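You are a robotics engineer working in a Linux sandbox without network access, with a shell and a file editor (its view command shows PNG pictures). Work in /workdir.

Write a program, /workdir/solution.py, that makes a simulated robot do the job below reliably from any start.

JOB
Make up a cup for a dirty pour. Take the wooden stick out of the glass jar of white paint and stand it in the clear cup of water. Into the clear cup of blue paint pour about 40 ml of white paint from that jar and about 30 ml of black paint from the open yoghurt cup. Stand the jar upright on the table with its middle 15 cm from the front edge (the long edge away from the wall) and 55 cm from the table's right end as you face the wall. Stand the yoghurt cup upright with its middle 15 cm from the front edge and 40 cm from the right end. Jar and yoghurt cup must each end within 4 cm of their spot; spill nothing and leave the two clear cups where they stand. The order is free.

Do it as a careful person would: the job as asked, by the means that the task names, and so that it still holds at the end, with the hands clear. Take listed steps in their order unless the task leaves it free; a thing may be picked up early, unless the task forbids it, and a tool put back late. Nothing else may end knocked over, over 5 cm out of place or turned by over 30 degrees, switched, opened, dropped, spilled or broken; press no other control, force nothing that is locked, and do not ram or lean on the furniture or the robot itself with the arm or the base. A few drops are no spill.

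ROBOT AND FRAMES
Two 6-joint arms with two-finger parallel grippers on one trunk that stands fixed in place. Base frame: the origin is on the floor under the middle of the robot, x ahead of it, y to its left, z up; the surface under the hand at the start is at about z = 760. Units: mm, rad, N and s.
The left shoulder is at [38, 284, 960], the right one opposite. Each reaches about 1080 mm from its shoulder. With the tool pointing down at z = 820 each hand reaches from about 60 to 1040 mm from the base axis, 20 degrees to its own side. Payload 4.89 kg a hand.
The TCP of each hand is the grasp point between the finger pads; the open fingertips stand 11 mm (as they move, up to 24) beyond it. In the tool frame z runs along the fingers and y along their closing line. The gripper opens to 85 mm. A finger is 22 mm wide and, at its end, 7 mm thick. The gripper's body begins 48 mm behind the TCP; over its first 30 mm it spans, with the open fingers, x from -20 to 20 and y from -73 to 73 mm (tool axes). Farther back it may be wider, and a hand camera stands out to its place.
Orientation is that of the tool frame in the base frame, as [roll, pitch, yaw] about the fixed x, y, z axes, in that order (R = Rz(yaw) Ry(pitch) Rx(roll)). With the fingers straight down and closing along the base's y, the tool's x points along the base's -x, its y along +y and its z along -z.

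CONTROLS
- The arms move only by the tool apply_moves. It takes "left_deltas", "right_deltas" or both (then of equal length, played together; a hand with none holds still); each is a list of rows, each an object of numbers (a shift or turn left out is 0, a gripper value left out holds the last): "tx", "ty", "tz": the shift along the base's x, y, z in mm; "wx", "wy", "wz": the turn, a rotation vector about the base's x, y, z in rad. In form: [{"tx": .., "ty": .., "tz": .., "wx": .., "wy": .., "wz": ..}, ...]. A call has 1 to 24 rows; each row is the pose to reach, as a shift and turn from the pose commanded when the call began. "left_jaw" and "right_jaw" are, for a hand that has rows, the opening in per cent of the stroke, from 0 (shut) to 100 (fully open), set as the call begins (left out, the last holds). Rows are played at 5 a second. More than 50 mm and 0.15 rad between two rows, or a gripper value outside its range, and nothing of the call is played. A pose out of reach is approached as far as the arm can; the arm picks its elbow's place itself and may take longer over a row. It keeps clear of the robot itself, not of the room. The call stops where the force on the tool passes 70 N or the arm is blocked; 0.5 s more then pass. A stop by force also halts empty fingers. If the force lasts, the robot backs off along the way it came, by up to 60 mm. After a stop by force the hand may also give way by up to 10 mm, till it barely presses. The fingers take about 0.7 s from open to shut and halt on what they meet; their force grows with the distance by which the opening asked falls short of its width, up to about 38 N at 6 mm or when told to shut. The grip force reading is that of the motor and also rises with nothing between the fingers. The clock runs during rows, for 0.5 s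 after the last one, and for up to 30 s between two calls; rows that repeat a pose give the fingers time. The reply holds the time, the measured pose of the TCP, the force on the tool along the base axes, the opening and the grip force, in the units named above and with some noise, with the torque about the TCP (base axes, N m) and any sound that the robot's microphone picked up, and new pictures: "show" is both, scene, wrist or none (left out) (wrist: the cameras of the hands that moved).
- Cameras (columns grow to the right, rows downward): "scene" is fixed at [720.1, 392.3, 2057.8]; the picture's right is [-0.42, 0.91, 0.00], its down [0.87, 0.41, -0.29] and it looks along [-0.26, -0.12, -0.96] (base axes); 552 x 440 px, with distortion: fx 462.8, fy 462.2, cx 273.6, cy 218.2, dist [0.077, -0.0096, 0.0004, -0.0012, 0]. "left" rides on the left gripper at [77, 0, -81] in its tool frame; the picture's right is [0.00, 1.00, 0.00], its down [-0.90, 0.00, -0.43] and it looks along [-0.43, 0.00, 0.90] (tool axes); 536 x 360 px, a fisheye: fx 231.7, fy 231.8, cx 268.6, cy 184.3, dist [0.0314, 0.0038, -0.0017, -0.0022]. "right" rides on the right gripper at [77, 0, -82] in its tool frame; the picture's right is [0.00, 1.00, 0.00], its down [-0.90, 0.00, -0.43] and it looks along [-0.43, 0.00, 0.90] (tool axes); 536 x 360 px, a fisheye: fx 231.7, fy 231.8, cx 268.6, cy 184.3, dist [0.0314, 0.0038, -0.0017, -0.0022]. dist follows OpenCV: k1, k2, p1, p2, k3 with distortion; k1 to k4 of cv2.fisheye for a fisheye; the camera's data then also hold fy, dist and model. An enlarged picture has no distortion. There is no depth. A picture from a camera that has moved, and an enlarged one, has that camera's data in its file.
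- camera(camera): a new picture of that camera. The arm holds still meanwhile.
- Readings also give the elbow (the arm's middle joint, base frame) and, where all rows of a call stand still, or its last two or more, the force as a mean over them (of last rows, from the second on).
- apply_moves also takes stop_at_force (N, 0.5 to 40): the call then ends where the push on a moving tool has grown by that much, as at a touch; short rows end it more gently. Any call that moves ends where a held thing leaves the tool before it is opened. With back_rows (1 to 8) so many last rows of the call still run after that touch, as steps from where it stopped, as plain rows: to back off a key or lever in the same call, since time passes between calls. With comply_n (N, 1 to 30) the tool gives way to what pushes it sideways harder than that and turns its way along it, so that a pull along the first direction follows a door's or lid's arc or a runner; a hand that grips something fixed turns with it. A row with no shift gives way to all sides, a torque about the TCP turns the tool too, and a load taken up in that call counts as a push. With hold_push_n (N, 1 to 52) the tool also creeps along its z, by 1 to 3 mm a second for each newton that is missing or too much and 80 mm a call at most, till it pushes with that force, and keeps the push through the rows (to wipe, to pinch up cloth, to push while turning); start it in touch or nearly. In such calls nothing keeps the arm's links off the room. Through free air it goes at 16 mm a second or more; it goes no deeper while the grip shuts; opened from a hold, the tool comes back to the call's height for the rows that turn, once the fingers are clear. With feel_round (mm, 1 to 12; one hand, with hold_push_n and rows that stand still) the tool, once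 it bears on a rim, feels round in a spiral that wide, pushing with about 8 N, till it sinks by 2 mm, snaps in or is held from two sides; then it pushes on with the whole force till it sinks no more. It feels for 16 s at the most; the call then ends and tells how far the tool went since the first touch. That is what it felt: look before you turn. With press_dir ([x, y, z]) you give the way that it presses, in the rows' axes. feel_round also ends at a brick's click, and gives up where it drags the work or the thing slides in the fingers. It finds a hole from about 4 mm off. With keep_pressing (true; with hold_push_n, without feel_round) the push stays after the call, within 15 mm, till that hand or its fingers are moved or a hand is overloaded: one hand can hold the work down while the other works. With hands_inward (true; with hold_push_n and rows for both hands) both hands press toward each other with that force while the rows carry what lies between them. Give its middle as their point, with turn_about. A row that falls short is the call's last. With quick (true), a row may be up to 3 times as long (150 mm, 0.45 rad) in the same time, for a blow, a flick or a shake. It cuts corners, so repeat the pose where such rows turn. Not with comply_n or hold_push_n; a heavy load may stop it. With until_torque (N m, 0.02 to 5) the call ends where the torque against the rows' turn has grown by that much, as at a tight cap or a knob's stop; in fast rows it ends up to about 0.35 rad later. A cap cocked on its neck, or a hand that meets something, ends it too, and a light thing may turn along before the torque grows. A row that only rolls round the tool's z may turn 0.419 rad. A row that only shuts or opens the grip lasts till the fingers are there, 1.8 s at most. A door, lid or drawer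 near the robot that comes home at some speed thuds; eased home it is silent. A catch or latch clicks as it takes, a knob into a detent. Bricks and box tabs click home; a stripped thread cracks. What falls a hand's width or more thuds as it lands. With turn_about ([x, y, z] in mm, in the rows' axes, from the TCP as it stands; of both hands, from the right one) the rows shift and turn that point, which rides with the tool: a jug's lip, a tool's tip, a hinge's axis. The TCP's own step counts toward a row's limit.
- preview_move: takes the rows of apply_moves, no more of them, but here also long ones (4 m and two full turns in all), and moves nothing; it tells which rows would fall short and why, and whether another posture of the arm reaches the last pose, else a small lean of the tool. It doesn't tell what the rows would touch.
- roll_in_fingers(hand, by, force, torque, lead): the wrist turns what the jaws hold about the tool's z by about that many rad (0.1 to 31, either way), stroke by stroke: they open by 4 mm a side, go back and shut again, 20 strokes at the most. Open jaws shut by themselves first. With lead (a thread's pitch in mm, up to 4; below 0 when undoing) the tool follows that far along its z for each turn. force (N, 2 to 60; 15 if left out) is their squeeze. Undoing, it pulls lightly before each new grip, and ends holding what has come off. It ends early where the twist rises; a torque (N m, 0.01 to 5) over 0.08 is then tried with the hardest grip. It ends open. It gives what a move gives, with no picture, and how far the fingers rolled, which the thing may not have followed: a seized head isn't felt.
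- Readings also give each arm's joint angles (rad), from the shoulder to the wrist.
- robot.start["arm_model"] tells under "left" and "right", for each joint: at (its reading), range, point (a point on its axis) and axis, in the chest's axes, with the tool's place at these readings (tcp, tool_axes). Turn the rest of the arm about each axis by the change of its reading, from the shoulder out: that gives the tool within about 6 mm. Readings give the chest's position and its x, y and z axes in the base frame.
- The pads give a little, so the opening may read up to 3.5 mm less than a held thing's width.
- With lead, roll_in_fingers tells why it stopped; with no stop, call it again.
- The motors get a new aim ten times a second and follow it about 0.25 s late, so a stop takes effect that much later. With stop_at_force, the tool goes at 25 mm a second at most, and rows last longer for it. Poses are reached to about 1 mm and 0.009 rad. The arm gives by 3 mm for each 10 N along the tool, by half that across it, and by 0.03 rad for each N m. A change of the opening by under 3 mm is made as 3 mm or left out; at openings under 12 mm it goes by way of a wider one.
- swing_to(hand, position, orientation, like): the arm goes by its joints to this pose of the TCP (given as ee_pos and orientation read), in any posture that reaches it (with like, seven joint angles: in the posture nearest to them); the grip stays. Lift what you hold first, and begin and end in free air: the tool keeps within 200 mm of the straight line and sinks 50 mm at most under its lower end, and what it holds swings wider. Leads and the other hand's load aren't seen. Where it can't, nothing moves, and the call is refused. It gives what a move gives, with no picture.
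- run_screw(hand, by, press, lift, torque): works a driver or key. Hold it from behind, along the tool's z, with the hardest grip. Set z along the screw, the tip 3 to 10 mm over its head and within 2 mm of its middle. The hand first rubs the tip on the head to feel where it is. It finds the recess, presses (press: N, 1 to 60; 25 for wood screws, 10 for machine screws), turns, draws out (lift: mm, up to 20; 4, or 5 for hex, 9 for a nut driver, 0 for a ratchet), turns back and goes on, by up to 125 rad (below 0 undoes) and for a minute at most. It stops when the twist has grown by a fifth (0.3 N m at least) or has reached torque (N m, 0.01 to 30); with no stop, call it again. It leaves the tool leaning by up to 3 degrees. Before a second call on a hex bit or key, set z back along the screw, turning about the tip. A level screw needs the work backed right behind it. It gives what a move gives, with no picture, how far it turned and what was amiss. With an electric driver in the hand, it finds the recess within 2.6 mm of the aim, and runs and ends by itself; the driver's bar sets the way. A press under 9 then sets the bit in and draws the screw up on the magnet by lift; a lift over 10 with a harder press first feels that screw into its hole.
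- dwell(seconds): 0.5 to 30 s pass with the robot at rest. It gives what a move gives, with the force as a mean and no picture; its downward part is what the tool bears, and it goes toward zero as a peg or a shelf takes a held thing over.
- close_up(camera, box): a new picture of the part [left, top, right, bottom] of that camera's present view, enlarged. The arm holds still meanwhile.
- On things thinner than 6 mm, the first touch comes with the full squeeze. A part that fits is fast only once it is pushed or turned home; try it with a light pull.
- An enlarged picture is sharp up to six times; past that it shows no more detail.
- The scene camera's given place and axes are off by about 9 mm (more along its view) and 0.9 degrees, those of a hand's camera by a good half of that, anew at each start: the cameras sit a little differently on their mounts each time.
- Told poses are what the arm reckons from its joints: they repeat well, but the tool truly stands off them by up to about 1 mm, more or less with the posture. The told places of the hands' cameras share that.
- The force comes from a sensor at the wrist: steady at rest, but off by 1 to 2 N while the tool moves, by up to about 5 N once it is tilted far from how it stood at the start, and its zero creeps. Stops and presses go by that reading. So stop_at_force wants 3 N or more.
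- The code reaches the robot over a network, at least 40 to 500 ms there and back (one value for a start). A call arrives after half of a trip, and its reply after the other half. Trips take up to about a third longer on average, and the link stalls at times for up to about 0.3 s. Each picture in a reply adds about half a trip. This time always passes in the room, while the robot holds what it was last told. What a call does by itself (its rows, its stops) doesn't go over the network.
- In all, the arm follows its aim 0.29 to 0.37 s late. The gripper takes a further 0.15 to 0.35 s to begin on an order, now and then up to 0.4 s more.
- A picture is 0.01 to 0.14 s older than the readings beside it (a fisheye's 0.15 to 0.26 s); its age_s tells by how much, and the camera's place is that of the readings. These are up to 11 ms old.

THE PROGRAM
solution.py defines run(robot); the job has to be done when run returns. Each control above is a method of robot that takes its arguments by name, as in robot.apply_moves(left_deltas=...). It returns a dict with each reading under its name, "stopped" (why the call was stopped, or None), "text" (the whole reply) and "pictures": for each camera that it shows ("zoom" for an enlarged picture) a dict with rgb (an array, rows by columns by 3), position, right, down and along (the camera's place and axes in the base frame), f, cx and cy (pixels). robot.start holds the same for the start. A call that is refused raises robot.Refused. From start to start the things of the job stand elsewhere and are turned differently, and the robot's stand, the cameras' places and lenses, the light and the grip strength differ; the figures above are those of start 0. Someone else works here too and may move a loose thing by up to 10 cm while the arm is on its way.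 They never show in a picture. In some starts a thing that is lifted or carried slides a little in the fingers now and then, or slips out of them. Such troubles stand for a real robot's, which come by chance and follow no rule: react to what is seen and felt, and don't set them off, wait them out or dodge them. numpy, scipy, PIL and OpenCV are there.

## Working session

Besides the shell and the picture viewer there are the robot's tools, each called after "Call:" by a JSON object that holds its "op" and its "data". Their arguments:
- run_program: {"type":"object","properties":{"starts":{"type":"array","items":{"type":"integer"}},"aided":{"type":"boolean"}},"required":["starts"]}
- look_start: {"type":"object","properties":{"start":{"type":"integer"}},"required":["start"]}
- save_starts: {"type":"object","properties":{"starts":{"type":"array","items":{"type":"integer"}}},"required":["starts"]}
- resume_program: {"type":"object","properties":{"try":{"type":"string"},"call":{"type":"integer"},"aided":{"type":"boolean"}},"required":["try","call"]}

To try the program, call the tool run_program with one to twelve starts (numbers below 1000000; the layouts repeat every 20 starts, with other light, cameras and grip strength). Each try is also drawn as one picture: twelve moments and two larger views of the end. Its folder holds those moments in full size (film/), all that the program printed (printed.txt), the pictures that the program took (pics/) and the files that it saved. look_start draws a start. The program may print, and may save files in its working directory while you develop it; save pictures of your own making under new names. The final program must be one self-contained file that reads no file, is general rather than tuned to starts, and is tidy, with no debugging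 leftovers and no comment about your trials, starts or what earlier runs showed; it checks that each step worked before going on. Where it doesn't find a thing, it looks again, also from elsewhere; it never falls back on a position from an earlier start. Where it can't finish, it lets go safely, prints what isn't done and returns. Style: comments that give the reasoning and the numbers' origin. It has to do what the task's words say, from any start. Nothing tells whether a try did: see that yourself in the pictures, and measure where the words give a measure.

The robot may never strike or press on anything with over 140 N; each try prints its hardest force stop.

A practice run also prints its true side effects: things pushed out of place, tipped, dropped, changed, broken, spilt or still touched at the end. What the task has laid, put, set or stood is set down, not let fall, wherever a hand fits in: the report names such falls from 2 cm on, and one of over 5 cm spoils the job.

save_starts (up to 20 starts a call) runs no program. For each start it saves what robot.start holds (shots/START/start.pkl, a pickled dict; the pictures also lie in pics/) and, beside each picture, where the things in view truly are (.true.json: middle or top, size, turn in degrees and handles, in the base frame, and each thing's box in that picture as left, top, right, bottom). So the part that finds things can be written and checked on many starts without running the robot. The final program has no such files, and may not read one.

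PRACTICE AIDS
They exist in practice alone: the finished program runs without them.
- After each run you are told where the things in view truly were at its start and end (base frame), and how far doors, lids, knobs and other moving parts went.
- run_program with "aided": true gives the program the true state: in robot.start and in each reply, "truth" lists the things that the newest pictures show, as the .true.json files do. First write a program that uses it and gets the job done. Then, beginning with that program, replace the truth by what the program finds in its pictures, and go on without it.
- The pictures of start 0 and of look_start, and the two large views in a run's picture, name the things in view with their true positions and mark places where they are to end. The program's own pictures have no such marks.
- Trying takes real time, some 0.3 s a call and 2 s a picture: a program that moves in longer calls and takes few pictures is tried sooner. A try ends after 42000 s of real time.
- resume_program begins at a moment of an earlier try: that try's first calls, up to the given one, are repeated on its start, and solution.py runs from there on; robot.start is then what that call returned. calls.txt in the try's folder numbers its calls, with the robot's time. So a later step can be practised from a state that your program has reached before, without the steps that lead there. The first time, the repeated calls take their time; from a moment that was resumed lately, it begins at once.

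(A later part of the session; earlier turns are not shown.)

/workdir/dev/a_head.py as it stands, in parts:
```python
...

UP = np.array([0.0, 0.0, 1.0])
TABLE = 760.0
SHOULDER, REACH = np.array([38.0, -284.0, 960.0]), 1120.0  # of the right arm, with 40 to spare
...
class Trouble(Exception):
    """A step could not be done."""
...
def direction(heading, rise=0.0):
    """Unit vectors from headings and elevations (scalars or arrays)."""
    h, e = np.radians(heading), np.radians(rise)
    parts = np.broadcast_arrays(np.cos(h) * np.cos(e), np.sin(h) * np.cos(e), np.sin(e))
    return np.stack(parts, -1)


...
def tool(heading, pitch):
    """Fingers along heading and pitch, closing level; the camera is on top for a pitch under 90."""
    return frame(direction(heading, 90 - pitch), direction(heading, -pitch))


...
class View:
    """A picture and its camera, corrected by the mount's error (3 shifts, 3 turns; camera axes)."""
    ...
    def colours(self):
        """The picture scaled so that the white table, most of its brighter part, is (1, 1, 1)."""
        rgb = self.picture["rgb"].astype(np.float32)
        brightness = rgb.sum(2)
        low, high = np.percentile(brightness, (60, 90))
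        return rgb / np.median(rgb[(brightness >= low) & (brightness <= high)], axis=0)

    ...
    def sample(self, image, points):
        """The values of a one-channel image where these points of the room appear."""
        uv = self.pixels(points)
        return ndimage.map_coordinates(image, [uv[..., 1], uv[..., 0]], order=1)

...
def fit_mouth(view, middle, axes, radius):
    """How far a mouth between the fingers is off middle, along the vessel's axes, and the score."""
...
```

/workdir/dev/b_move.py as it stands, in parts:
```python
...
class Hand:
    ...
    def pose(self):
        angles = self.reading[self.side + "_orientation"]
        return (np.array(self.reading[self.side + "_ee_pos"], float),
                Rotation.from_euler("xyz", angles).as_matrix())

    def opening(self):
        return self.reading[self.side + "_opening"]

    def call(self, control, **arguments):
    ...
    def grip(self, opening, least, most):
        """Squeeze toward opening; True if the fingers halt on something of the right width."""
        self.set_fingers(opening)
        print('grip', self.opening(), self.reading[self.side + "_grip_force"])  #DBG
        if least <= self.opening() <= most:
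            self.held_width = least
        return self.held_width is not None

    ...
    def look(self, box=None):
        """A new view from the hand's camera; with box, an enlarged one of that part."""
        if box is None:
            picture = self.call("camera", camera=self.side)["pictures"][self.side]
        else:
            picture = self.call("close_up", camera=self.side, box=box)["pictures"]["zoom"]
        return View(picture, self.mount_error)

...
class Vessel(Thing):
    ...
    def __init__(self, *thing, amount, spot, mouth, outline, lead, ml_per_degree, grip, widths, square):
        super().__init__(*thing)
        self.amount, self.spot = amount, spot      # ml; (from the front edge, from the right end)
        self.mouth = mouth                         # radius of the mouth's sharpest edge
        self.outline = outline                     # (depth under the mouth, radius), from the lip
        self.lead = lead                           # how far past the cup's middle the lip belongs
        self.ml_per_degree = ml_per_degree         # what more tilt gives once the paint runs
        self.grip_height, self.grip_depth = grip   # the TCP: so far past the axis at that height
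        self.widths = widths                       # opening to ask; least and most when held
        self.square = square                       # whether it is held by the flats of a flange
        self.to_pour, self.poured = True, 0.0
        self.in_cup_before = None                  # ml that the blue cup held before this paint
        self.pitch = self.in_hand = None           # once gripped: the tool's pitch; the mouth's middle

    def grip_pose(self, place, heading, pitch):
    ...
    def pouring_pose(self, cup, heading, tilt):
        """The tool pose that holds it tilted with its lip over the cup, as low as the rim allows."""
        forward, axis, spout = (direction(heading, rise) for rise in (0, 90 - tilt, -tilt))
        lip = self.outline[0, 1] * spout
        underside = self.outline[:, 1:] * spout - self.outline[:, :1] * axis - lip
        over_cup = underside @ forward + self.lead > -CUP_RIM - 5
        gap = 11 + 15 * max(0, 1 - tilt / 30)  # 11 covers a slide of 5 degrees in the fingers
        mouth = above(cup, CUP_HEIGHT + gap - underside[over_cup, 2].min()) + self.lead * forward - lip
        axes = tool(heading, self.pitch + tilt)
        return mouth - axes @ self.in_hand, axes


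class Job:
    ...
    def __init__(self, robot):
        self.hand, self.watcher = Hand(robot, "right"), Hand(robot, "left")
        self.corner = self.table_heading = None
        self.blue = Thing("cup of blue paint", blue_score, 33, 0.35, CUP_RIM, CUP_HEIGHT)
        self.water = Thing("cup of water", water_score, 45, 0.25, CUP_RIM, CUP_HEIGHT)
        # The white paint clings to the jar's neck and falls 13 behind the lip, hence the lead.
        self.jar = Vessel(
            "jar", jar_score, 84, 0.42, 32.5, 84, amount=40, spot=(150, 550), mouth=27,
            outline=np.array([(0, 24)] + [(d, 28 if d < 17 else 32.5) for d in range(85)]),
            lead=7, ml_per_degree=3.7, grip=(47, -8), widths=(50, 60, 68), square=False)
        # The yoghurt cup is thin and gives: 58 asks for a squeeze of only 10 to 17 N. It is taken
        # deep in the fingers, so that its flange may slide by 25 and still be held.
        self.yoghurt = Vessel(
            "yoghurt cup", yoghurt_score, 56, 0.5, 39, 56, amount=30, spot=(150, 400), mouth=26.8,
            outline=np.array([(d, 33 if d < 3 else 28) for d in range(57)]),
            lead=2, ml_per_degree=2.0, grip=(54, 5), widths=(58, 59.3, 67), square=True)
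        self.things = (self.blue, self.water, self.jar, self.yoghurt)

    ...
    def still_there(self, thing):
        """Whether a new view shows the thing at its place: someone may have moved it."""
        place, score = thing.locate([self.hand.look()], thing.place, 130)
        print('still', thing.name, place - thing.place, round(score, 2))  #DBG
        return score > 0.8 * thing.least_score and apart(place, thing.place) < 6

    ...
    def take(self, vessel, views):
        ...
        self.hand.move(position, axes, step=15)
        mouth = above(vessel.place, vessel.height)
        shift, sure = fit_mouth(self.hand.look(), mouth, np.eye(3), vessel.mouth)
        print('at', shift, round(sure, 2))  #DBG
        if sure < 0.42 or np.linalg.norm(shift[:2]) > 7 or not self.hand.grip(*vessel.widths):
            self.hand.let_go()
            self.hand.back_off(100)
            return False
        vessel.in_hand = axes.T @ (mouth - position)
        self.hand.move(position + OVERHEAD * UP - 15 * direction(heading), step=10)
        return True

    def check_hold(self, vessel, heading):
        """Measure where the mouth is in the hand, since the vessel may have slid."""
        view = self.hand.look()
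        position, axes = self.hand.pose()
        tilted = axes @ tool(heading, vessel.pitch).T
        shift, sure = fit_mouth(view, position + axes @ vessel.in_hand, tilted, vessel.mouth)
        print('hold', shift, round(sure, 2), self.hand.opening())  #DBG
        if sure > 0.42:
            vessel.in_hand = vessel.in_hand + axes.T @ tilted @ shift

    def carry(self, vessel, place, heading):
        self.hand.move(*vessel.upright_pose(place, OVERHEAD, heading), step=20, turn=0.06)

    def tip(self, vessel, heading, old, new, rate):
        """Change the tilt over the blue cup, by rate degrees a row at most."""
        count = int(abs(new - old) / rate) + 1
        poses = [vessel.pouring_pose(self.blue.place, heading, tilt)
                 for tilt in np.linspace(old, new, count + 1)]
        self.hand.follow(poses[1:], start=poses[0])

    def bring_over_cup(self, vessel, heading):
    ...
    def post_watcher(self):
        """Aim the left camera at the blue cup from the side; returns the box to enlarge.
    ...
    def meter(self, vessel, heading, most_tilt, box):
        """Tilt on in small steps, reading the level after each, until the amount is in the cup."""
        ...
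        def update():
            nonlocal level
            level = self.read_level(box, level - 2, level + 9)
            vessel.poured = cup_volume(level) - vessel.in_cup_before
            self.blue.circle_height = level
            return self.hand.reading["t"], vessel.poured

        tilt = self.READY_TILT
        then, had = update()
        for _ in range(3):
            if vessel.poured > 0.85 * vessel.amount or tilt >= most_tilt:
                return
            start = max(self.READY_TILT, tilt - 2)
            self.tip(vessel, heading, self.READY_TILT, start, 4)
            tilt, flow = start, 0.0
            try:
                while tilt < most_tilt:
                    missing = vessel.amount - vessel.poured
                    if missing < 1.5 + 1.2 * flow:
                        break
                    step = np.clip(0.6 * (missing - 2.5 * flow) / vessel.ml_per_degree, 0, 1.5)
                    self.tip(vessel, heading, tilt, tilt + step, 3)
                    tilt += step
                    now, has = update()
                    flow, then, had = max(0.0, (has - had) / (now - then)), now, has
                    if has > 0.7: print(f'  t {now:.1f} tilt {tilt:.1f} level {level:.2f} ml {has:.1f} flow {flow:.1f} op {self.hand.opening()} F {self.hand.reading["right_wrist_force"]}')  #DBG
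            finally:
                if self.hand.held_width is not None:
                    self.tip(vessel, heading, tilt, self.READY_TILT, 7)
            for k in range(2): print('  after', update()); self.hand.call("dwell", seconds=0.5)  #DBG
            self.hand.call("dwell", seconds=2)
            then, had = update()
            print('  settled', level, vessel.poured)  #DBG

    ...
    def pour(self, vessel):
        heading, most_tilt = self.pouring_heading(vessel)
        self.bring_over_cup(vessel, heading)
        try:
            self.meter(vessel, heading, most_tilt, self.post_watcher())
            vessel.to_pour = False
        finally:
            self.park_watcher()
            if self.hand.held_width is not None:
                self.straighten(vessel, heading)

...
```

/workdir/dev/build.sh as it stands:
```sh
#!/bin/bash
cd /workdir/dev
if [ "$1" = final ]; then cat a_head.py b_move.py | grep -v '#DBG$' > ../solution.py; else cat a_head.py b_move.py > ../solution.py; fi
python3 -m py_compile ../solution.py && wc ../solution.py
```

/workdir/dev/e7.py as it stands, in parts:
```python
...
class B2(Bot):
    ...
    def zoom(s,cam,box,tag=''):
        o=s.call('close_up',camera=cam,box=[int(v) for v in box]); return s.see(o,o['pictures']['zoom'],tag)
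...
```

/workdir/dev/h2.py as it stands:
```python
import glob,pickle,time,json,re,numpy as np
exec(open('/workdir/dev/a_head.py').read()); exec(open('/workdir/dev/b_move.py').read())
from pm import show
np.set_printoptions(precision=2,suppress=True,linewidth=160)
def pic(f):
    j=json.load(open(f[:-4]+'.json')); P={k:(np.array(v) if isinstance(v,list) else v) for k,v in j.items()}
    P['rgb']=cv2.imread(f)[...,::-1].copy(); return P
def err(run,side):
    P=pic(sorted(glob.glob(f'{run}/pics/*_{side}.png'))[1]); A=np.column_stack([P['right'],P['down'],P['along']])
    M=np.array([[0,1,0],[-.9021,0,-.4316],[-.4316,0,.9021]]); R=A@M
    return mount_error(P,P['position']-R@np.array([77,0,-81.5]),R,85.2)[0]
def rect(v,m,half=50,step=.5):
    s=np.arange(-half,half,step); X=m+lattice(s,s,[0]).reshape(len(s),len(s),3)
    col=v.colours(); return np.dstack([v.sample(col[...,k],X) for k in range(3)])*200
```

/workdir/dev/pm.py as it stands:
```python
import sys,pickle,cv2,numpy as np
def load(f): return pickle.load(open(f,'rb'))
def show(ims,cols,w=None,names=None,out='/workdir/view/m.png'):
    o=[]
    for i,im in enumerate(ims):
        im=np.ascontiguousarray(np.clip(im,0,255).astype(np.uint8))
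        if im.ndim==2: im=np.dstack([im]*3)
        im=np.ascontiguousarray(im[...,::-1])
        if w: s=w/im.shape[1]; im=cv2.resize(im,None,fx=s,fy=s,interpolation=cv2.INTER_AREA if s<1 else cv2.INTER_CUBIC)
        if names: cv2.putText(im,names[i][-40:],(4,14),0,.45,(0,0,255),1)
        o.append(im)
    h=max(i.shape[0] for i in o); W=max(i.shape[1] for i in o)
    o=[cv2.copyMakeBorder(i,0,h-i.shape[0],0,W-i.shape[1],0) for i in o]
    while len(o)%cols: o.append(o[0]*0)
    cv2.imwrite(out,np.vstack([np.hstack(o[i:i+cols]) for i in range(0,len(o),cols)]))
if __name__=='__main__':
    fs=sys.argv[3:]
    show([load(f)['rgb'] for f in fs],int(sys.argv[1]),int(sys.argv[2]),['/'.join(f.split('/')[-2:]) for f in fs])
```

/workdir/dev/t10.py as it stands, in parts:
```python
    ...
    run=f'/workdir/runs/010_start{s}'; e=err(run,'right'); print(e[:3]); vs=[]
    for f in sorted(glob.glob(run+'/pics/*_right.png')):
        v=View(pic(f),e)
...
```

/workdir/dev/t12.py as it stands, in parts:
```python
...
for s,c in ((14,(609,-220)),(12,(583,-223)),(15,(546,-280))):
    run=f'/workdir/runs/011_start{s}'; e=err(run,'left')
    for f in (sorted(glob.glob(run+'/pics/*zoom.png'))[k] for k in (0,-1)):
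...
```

View /workdir/view/m.png

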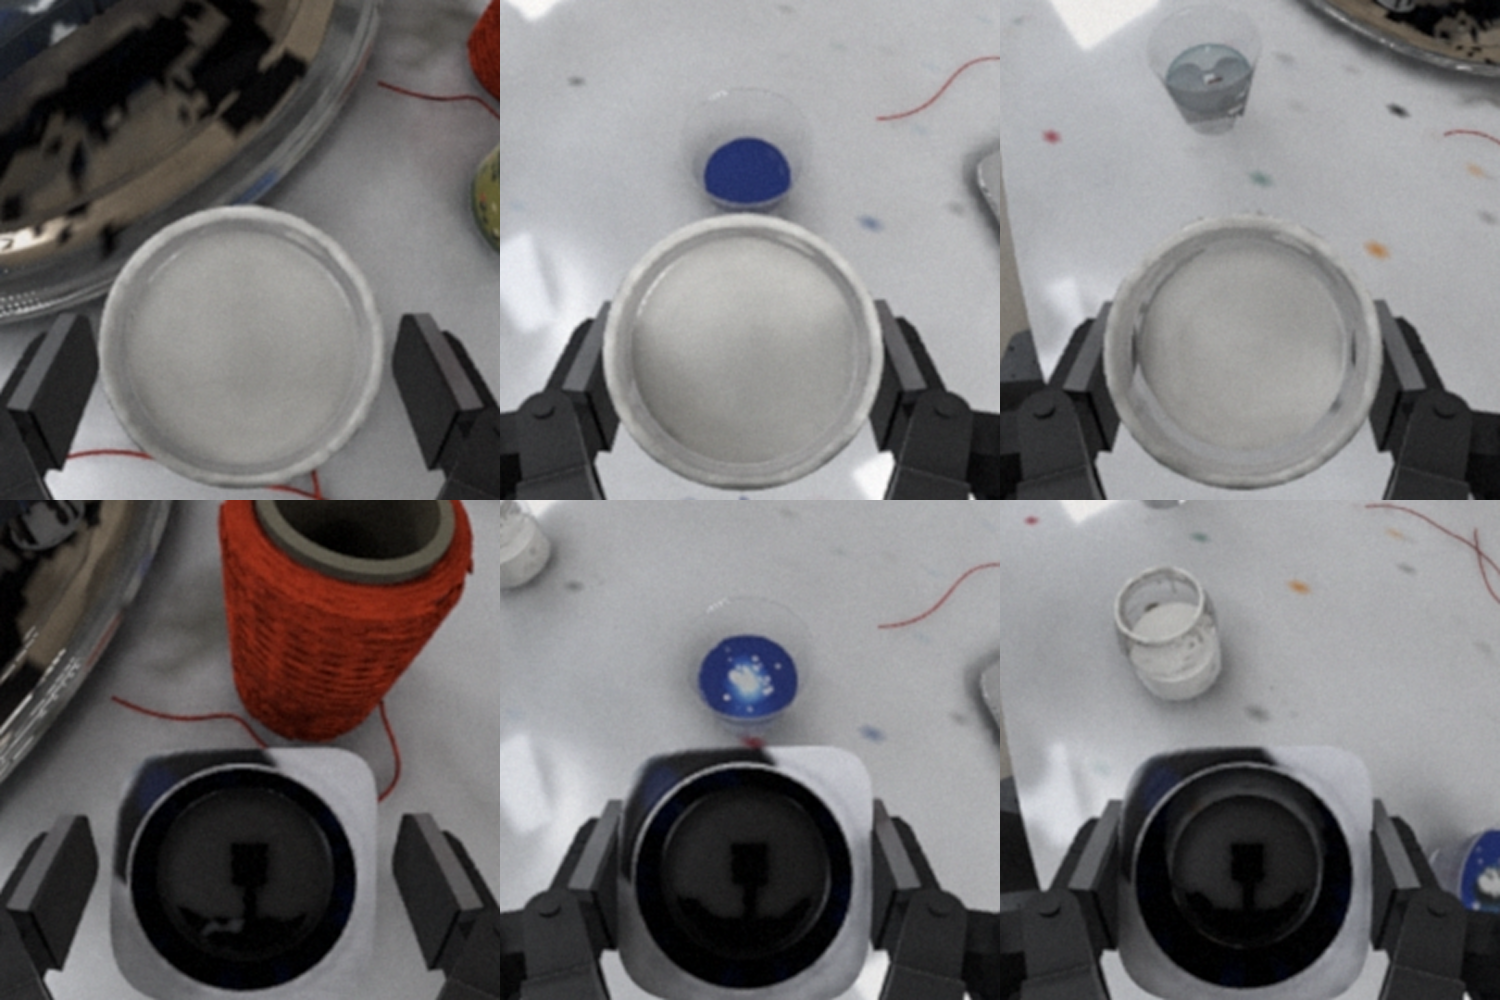

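```bash
cd /workdir/dev && cat > t14.py <<'EOF'
from h2 import *
import sys
def holds(run):
    e=err(run,'right'); out=[]
    for f in sorted(glob.glob(run+'/pics/*_right.png'))[1:]:
        v=View(pic(f),e)
        if abs(v.axes[2,2]+.96)<.012 and v.axes[1,2]>.1 and v.position[2]>1040: out.append((f[-13:-10],v))
    return out
def circ(v,d,r0,r1,cen,polar):
    # radial profile on a level plane d below the camera, best centre
    g=cv2.GaussianBlur(v.colours().mean(2),(0,0),.5); g=np.log(g+.03)
    rs=np.arange(r0,r1,.1); way=direction(np.arange(0,360,4)); best=None
    for dx in np.arange(-5,5.1,.5):
        for dy in np.arange(-5,5.1,.5):
            c=np.r_[v.position[:2]+cen+(dx,dy),v.position[2]-d]
            P=v.sample(g,c+rs[:,None,None]*way)
            if polar=='ridge': s=(P[8:-8]-(P[:-16]+P[16:])/2); 
            else: s=polar*(P[16:]-P[:-16])
            s=np.clip(s,-.15,.15).mean(1); k=s.argmax()
            if best is None or s[k]>best[0]: best=(s[k],rs[8+k],dx,dy)
    return np.array(best)
ims=[]
for s in (12,13,14,15):
    H=holds(f'/workdir/runs/011_start{s}'); print(s,[n for n,v in H])
    for n,v in (H[0],H[2],H[3],H[5]):
        m=np.r_[v.position[:2],v.position[2]-100]
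        g=v.colours().mean(2); rs=np.arange(10,42,.1); way=direction(np.arange(0,360,1.5))
        P=v.sample(g,m+rs[:,None,None]*way); P=(P/P.mean(0,keepdims=True))
        if len(ims)%4>=2: P=np.clip(v.sample(g,m+rs[:,None,None]*way)*900,0,255)
        else: P=np.clip(128+(P-np.median(P[:150],0))*500,0,255)
        P=np.ascontiguousarray(np.dstack([P]*3).astype(np.uint8))
        for r in range(12,42,2): y=int((r-10)*10); cv2.line(P,(0,y),(6,y),(255,0,0),1); cv2.putText(P,str(r),(7,y+3),0,.3,(255,0,0),1)
        ims.append(P)
show(ims,8)
EOF
python3 t14.py
```

```text
12 ['070', '071', '189', '217', '218', '308']
13 ['069', '070', '170', '199', '200', '284']
14 ['069', '070', '166', '195', '196', '280']
15 ['072', '073', '190', '218', '219', '302']
```

View /workdir/view/m.png

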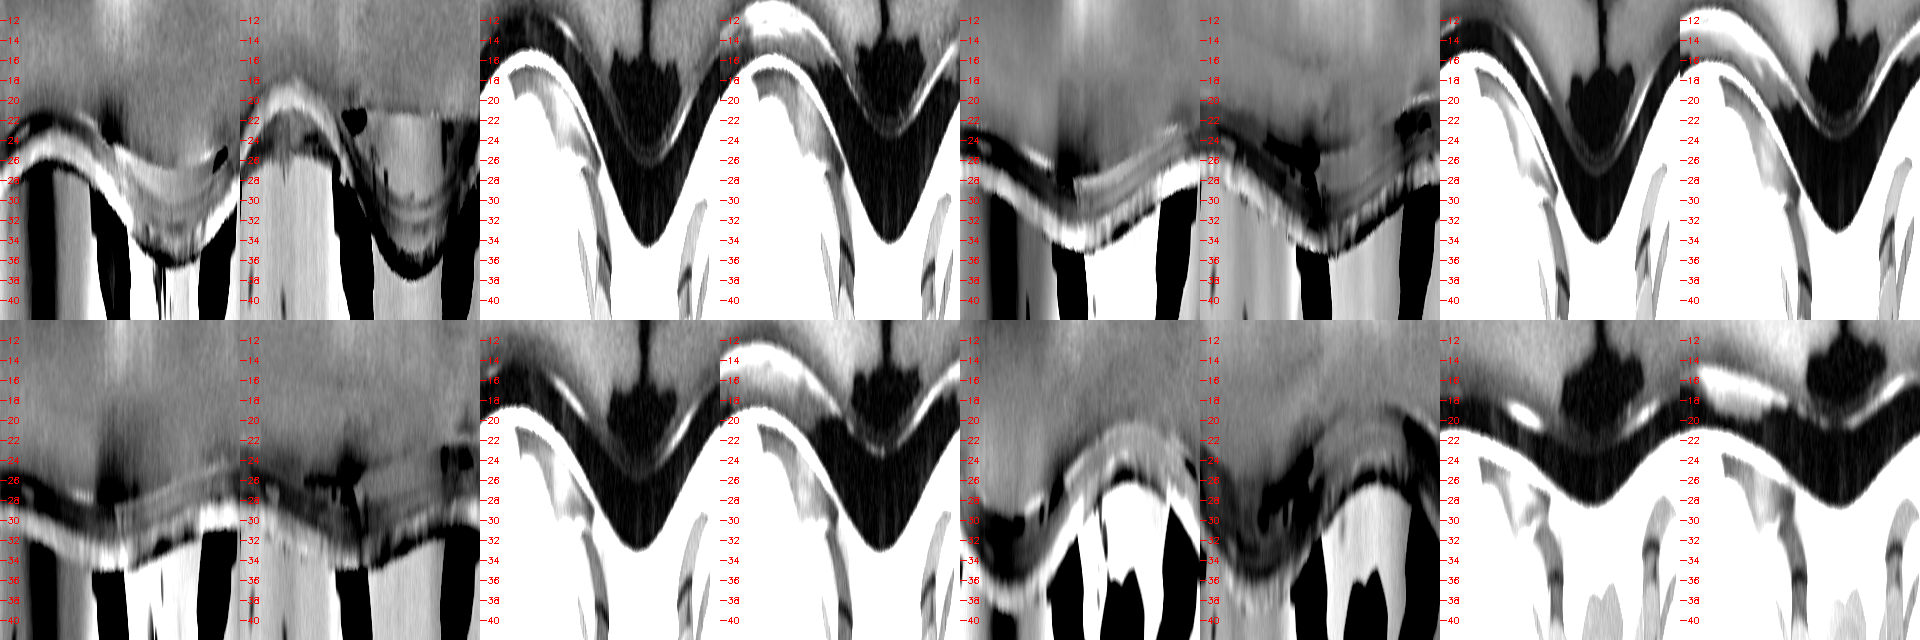

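```bash
cd /workdir && ls runs/011_start12/pics/*_right.png runs/011_start12/pics/*_left.png | xargs -n1 basename | tr '\n' ' '; P=runs/011_start12/pics; python3 - <<'EOF'
import sys; sys.path.insert(0,'/workdir/dev')
import cv2,glob
from pm import show
P='/workdir/runs/011_start12/pics/'
R=sorted(glob.glob(P+'*_right.png')); R=[f for f in R if 60<int(f[-13:-10])<192]
L=sorted(glob.glob(P+'*_left.png'))[2]; L2=sorted(glob.glob(P.replace('12','14')+'*_left.png'))[2]
ims=[cv2.imread(f)[60:360,118:418,::-1] for f in (R[0],R[1],R[3],R[-1])]+[cv2.imread(f)[120:340,130:350,::-1] for f in (L,L2)]
show(ims,3,w=500,names=[f[-26:] for f in (R[0],R[1],R[3],R[-1],L,L2)])
EOF
```

```text
000_left.png 000_right.png 002_left.png 004_right.png 008_right.png 011_right.png 013_right.png 016_right.png 018_right.png 020_right.png 023_right.png 025_right.png 028_right.png 034_right.png 048_right.png 050_right.png 052_right.png 055_right.png 059_right.png 062_right.png 070_right.png 071_right.png 076_right.png 077_right.png 082_left.png 189_right.png 197_right.png 199_right.png 201_right.png 203_right.png 208_right.png 210_right.png 217_right.png 218_right.png 223_right.png 224_right.png 228_left.png 308_right.png 316_right.png 318_right.png 320_right.png 322_right.png 
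```

View /workdir/view/m.png

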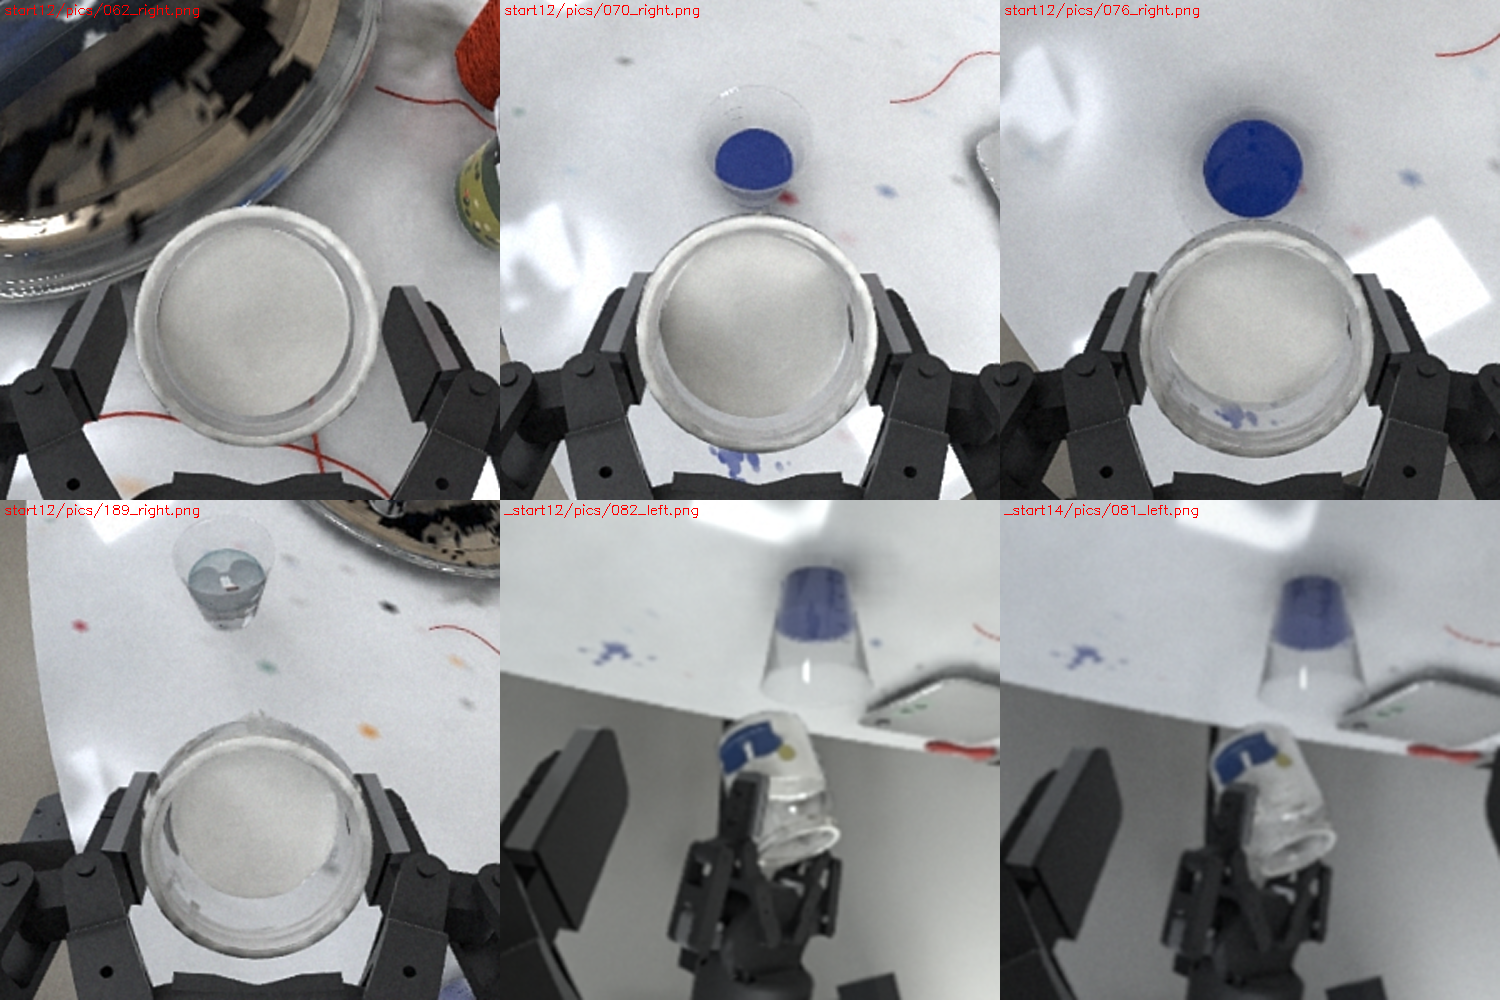

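```bash
cd /workdir && python3 - <<'EOF'
import sys; sys.path.insert(0,'/workdir/dev')
import cv2,glob
from pm import show
ims=[];N=[]
for s in (12,14):
    Z=sorted(glob.glob(f'/workdir/runs/011_start{s}/pics/*zoom.png')); Z=[z for z in Z if int(z[-12:-9])<(190 if s==12 else 166)]
    for k in ([0,13,20,27,36,39,-1] if s==12 else [0,13,20,25,28,31,-1]):
        ims.append(cv2.imread(Z[k])[::-1,::-1,::-1][:330]); N.append(f'{s} k={k}')
ims=ims[:4]+ims[7:11]+ims[4:7]+[ims[0]*0]+ims[11:]; N=N[:4]+N[7:11]+N[4:7]+['']+N[11:]
show(ims,4,w=400,names=N)
EOF
```

```text
(no output)
```

View /workdir/view/m.png

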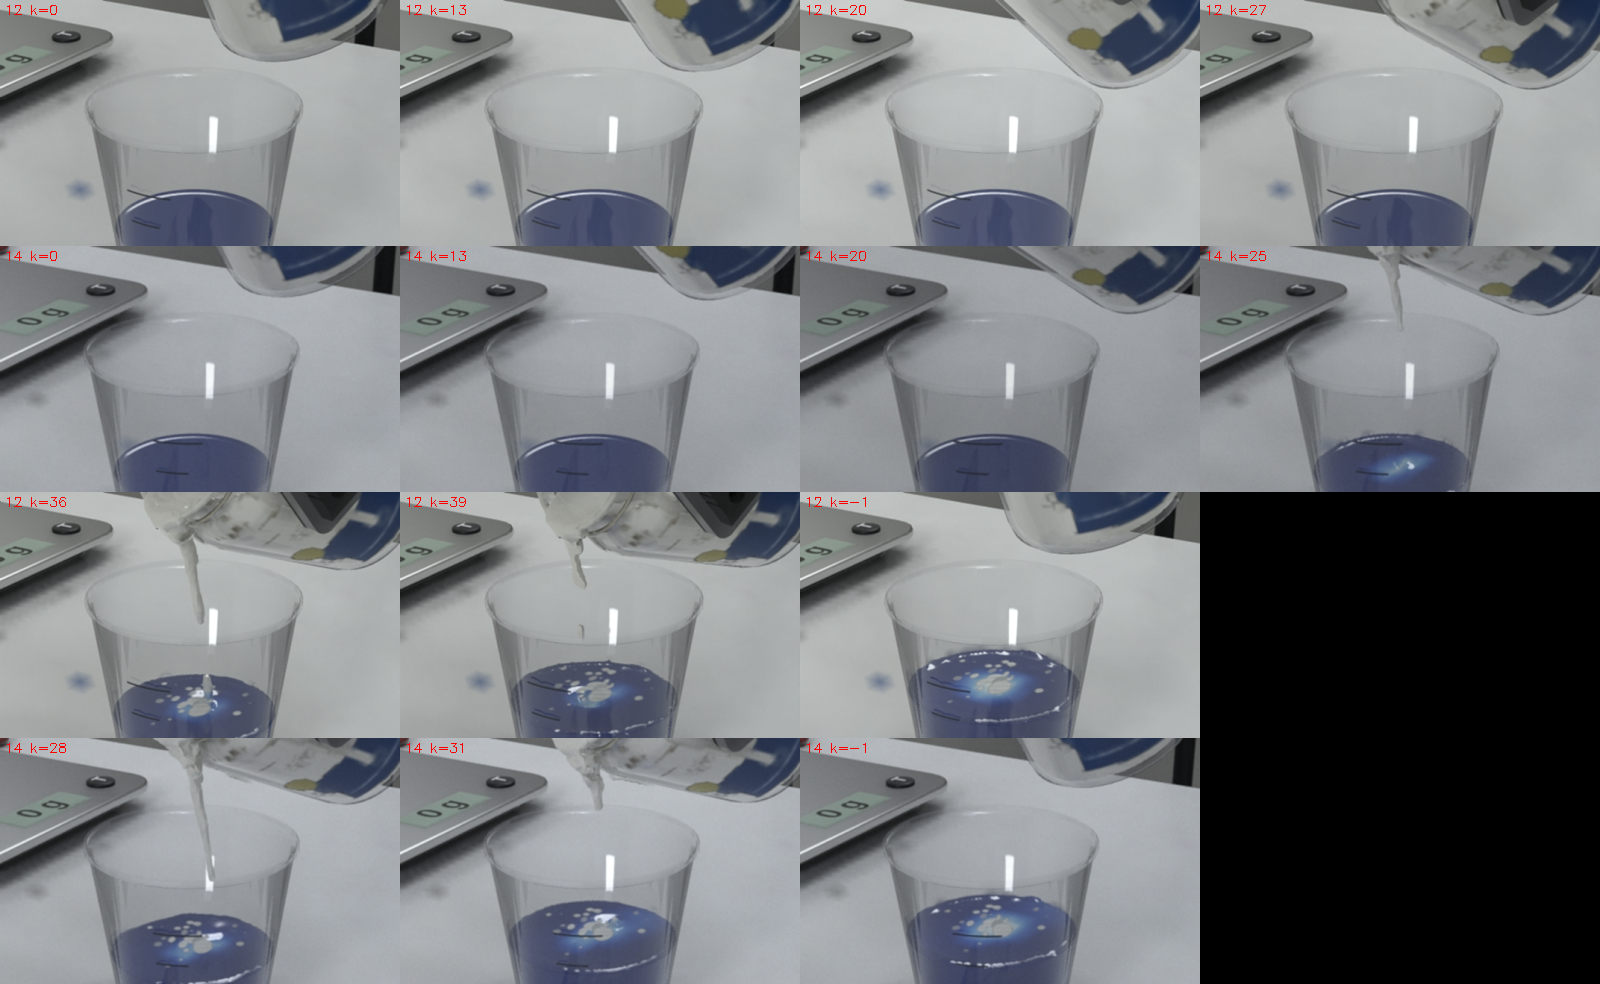

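```bash
cd /workdir/dev && cp b_move.py b_move.v2 && python3 - <<'EOF'
import re
b=open('b_move.py').read()
def rep(old,new):
    global b
    assert b.count(old)==1,(b.count(old),old)
    b=b.replace(old,new)
def between(s,e,new):
    global b
    i=b.index(s); j=b.index(e,i) if e else len(b)
    b=b[:i]+new+b[j:]
rep('''            self.held_width = least
''','''            self.held_width = min(least, opening + 2)
''')
rep('''lead=7, ml_per_degree=3.7, grip=(47, -8), widths=(50, 60, 68), square=False)''','''lead=7, ml_per_degree=3.3, grip=(52, -1), widths=(50, 60, 68), square=False)''')
rep('''        self.pitch = self.in_hand = None           # once gripped: the tool's pitch; the mouth's middle
''','''        self.pitch = self.in_hand = None           # tool pitch that has it upright; the mouth's middle
        self.first_hold = None                     # these two as they were when it was gripped
''')
rep('''        gap = 11 + 15 * max(0, 1 - tilt / 30)  # 11 covers a slide of 5 degrees in the fingers
''','''        gap = np.interp(tilt, (30, 70), (24, 12))  # room for a turn of 10 degrees in the fingers
''')
rep('''        vessel.in_hand = axes.T @ (mouth - position)
''','''        vessel.in_hand = axes.T @ (mouth + shift * (1, 1, 0) - position)
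        vessel.first_hold = vessel.pitch, vessel.in_hand
''')
between('    def check_hold(self, vessel, heading):','    def carry(','''    def check_hold(self, vessel, heading):
        """Measure where the mouth is in the hand, since the vessel may have slid.

        Its weight can only draw it out of the hand. So where the jar's mouth has come toward the
        hand, the jar has swung about the pads, and the tool must pitch further to hold it upright.
        """
        view = self.hand.look()
        position, axes = self.hand.pose()
        tilted = axes @ tool(heading, vessel.pitch).T
        shift, sure = fit_mouth(view, position + axes @ vessel.in_hand, tilted, vessel.mouth)
        if sure > 0.42:
            vessel.in_hand = vessel.in_hand + axes.T @ tilted @ shift
        pitch, in_hand = vessel.first_hold
        forward, _, rise = tool(0, pitch) @ (vessel.in_hand - in_hand)
        if not vessel.square:
            swing = np.degrees(np.arctan2(-forward, vessel.height - vessel.grip_height))
            vessel.pitch = pitch + np.clip(swing, 0, 20)
        print('hold', shift, round(sure, 2), self.hand.opening(), 'total', round(forward, 1), round(rise, 1), 'pitch', round(vessel.pitch, 1))  #DBG

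''')
rep('''        forward, _, rise = tool(0, pitch) @ (vessel.in_hand - in_hand)
        if not vessel.square:
''','''        forward = (tool(0, pitch) @ (vessel.in_hand - in_hand))[0]
        rise = (tool(0, pitch) @ (vessel.in_hand - in_hand))[2]  #DBG
        if not vessel.square:
''')
rep('''                    if missing < 1.5 + 1.2 * flow:
                        break
                    step = np.clip(0.6 * (missing - 2.5 * flow) / vessel.ml_per_degree, 0, 1.5)
''','''                    if missing < 0.3 * flow:
                        break
                    step = np.clip(0.6 * (missing + 2 - 2.5 * flow) / vessel.ml_per_degree, 0, 1.5)
''')
rep('''            self.tip(vessel, heading, self.READY_TILT, start, 4)''','''            self.tip(vessel, heading, self.READY_TILT, start, 2)''')
rep('''            for k in range(2): print('  after', update()); self.hand.call("dwell", seconds=0.5)  #DBG
''','')
rep(''' op {self.hand.opening()} F {self.hand.reading["right_wrist_force"]}')''',''' op {self.hand.opening()}')''')
rep('''            self.meter(vessel, heading, most_tilt, self.post_watcher())
''','''            box = self.post_watcher()
            if not self.still_there(self.blue):
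                raise Trouble("the cup of blue paint was moved")
            self.meter(vessel, heading, most_tilt, box)
''')
b='\n'.join(l.replace('print(','dbg(') if l.endswith('#DBG') else l for l in b.split('\n'))
open('b_move.py','w').write(b)
a=open('a_head.py').read()
a='\n'.join(l.replace('print(','dbg(') if l.endswith('#DBG') else l for l in a.split('\n'))
a=a.replace('UP = np.array([0.0, 0.0, 1.0])\n','''def dbg(*a): f = open('dbg.txt', 'a'); print(*a, file=f); f.close()  #DBG
UP = np.array([0.0, 0.0, 1.0])
''')
open('a_head.py','w').write(a)
EOF
./build.sh
```

```text
 1029  6135 51496 ../solution.py
```

Call:
{"op": "run_program", "data": {"starts": [17,18,24,30]}}

```text
start 17: the program ran to its end; ended at 289 s after 253 calls; force stops 0; side effects: none; picture: runs/012_start17/film.png
truly, at the start (base frame, mm): stir stick middle [841.0, 130.0, 824.0], turned -99.0 degrees; mixing cup middle [561.0, 220.0, 801.0], turned 90.0 degrees; paint jar middle [843.0, 139.0, 802.0], turned -90.0 degrees; cup of blue middle [660.0, -157.0, 801.0], turned 72.0 degrees; table front strip top [515.0, 350.0, 760.0], turned -90.0 degrees; yoghurt cup middle [972.0, 102.0, 788.0], turned -90.0 degrees; small riser cup middle [776.0, 305.0, 780.0], turned -90.0 degrees; small riser cup middle [779.0, 453.0, 780.0], turned -90.0 degrees; flower painting middle [881.0, 377.0, 805.0], turned -91.0 degrees; round drip tray middle [875.0, 381.0, 770.0], turned -90.0 degrees
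truly, at the end (base frame, mm): stir stick middle [559.0, 201.0, 822.0], turned -99.0 degrees; mixing cup middle [561.0, 220.0, 801.0], turned 90.0 degrees; paint jar middle [528.0, 50.0, 802.0], turned -69.0 degrees; cup of blue middle [660.0, -157.0, 801.0], turned 72.0 degrees; table front strip top [515.0, 350.0, 760.0], turned -90.0 degrees; yoghurt cup middle [528.0, -99.0, 788.0], turned -73.0 degrees; pulling string middle [809.0, 80.0, 761.0]
truly, parts that move: kitchen scale tare button slides from 0 (shut) to 2 (open) mm: -0 at the start, -0 to -0 on the way, -0 at the end
Done: 40 ml of 40 poured from the jar, which stands 1 mm from its spot.
Done: 26 ml of 30 poured from the yoghurt cup, which stands 1 mm from its spot.

start 18: the program ran to its end; ended at 642 s after 501 calls; force stops 0; side effects: none; picture: runs/012_start18/film.png
truly, at the start (base frame, mm): stir stick middle [841.0, 80.0, 824.0], turned -99.0 degrees; mixing cup middle [602.0, 173.0, 801.0], turned -98.0 degrees; paint jar middle [843.0, 89.0, 802.0], turned -90.0 degrees; cup of blue middle [655.0, -215.0, 801.0], turned 80.0 degrees; table front strip top [515.0, 300.0, 760.0], turned -90.0 degrees; yoghurt cup middle [972.0, 52.0, 788.0], turned -90.0 degrees
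truly, at the end (base frame, mm): stir stick middle [599.0, 155.0, 822.0], turned -100.0 degrees; mixing cup middle [602.0, 173.0, 801.0], turned -98.0 degrees; paint jar middle [526.0, -2.0, 802.0], turned -69.0 degrees; cup of blue middle [655.0, -215.0, 801.0], turned 80.0 degrees; table front strip top [515.0, 300.0, 760.0], turned -90.0 degrees; yoghurt cup middle [527.0, -153.0, 788.0], turned -71.0 degrees; kitchen scale tare button middle [844.0, -415.0, 779.0], slid to -0.0 (shut 0.0, open 2.0); kitchen scale middle [930.0, -360.0, 769.0], turned -90.0 degrees; spare string middle [915.0, -203.0, 761.0]
truly, parts that move: kitchen scale tare button slides from 0 (shut) to 2 (open) mm: -0 at the start, -0 to -0 on the way, -0 at the end
The yoghurt cup: the level in the blue cup could not be read.
The yoghurt cup: the level in the blue cup could not be read.
The yoghurt cup: the level in the blue cup could not be read.
The yoghurt cup: the level in the blue cup could not be read.
The yoghurt cup: the level in the blue cup could not be read.
The yoghurt cup: the level in the blue cup could not be read.
Not done: pouring from the yoghurt cup and placing it (it failed time and again).
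Done: 43 ml of 40 poured from the jar, which stands 2 mm from its spot.

start 24: the program ran to its end; ended at 355 s after 267 calls; force stops 0; side effects: none; picture: runs/012_start24/film.png
truly, at the start (base frame, mm): stir stick middle [791.0, 80.0, 824.0], turned -99.0 degrees; mixing cup middle [524.0, 160.0, 801.0], turned 172.0 degrees; paint jar middle [793.0, 89.0, 802.0], turned -90.0 degrees; cup of blue middle [615.0, -204.0, 801.0], turned -62.0 degrees; table front strip top [465.0, 300.0, 760.0], turned -90.0 degrees; yoghurt cup middle [900.0, 65.0, 788.0], turned 3.0 degrees; kitchen scale tare button middle [794.0, -415.0, 779.0], slid to -0.0 (shut 0.0, open 2.0); small riser cup middle [726.0, 255.0, 780.0], turned -90.0 degrees; kitchen scale middle [880.0, -360.0, 769.0], turned -90.0 degrees; spare string middle [865.0, -203.0, 761.0]; small riser cup middle [729.0, 403.0, 780.0], turned -90.0 degrees
truly, at the end (base frame, mm): stir stick middle [521.0, 141.0, 822.0], turned -98.0 degrees; mixing cup middle [524.0, 160.0, 801.0], turned 172.0 degrees; paint jar middle [470.0, -16.0, 802.0], turned -61.0 degrees; cup of blue middle [615.0, -204.0, 801.0], turned -62.0 degrees; table front strip top [465.0, 300.0, 760.0], turned -90.0 degrees; yoghurt cup middle [479.0, -148.0, 788.0], turned 15.0 degrees; pulling string middle [759.0, 30.0, 761.0]
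truly, parts that move: kitchen scale tare button slides from 0 (shut) to 2 (open) mm: -0 at the start, -0 to -0 on the way, -0 at the end
Done: 43 ml of 40 poured from the jar, which stands 15 mm from its spot.
Done: 32 ml of 30 poured from the yoghurt cup, which stands 4 mm from its spot.

start 30: the program ran to its end; ended at 351 s after 289 calls; force stops 0; side effects: none; picture: runs/012_start30/film.png
truly, at the start (base frame, mm): stir stick middle [791.0, 80.0, 824.0], turned -99.0 degrees; mixing cup middle [556.0, 162.0, 801.0], turned 92.0 degrees; paint jar middle [793.0, 89.0, 802.0], turned -90.0 degrees; cup of blue middle [670.0, -172.0, 801.0], turned -118.0 degrees; table front strip top [465.0, 300.0, 760.0], turned -90.0 degrees; yoghurt cup middle [922.0, 52.0, 788.0], turned -90.0 degrees; pulling string middle [759.0, 30.0, 761.0]
truly, at the end (base frame, mm): stir stick middle [553.0, 143.0, 822.0], turned -99.0 degrees; mixing cup middle [556.0, 162.0, 801.0], turned 92.0 degrees; paint jar middle [474.0, -2.0, 802.0], turned -70.0 degrees; cup of blue middle [670.0, -172.0, 801.0], turned -118.0 degrees; table front strip top [465.0, 300.0, 760.0], turned -90.0 degrees; yoghurt cup middle [474.0, -153.0, 788.0], turned -74.0 degrees; small riser cup middle [726.0, 255.0, 780.0], turned -90.0 degrees
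truly, parts that move: kitchen scale tare button slides from 0 (shut) to 2 (open) mm: -0 at the start, -0 to -0 on the way, -0 at the end; dial turns from 0 (shut) to 355 (open) degrees: 0 at the start, 0 to 0 on the way, 0 at the end
The yoghurt cup: the level in the blue cup could not be read.
Not done: pouring from the yoghurt cup and placing it (the cup of blue paint was not found).
Done: 43 ml of 40 poured from the jar, which stands 2 mm from its spot.
```

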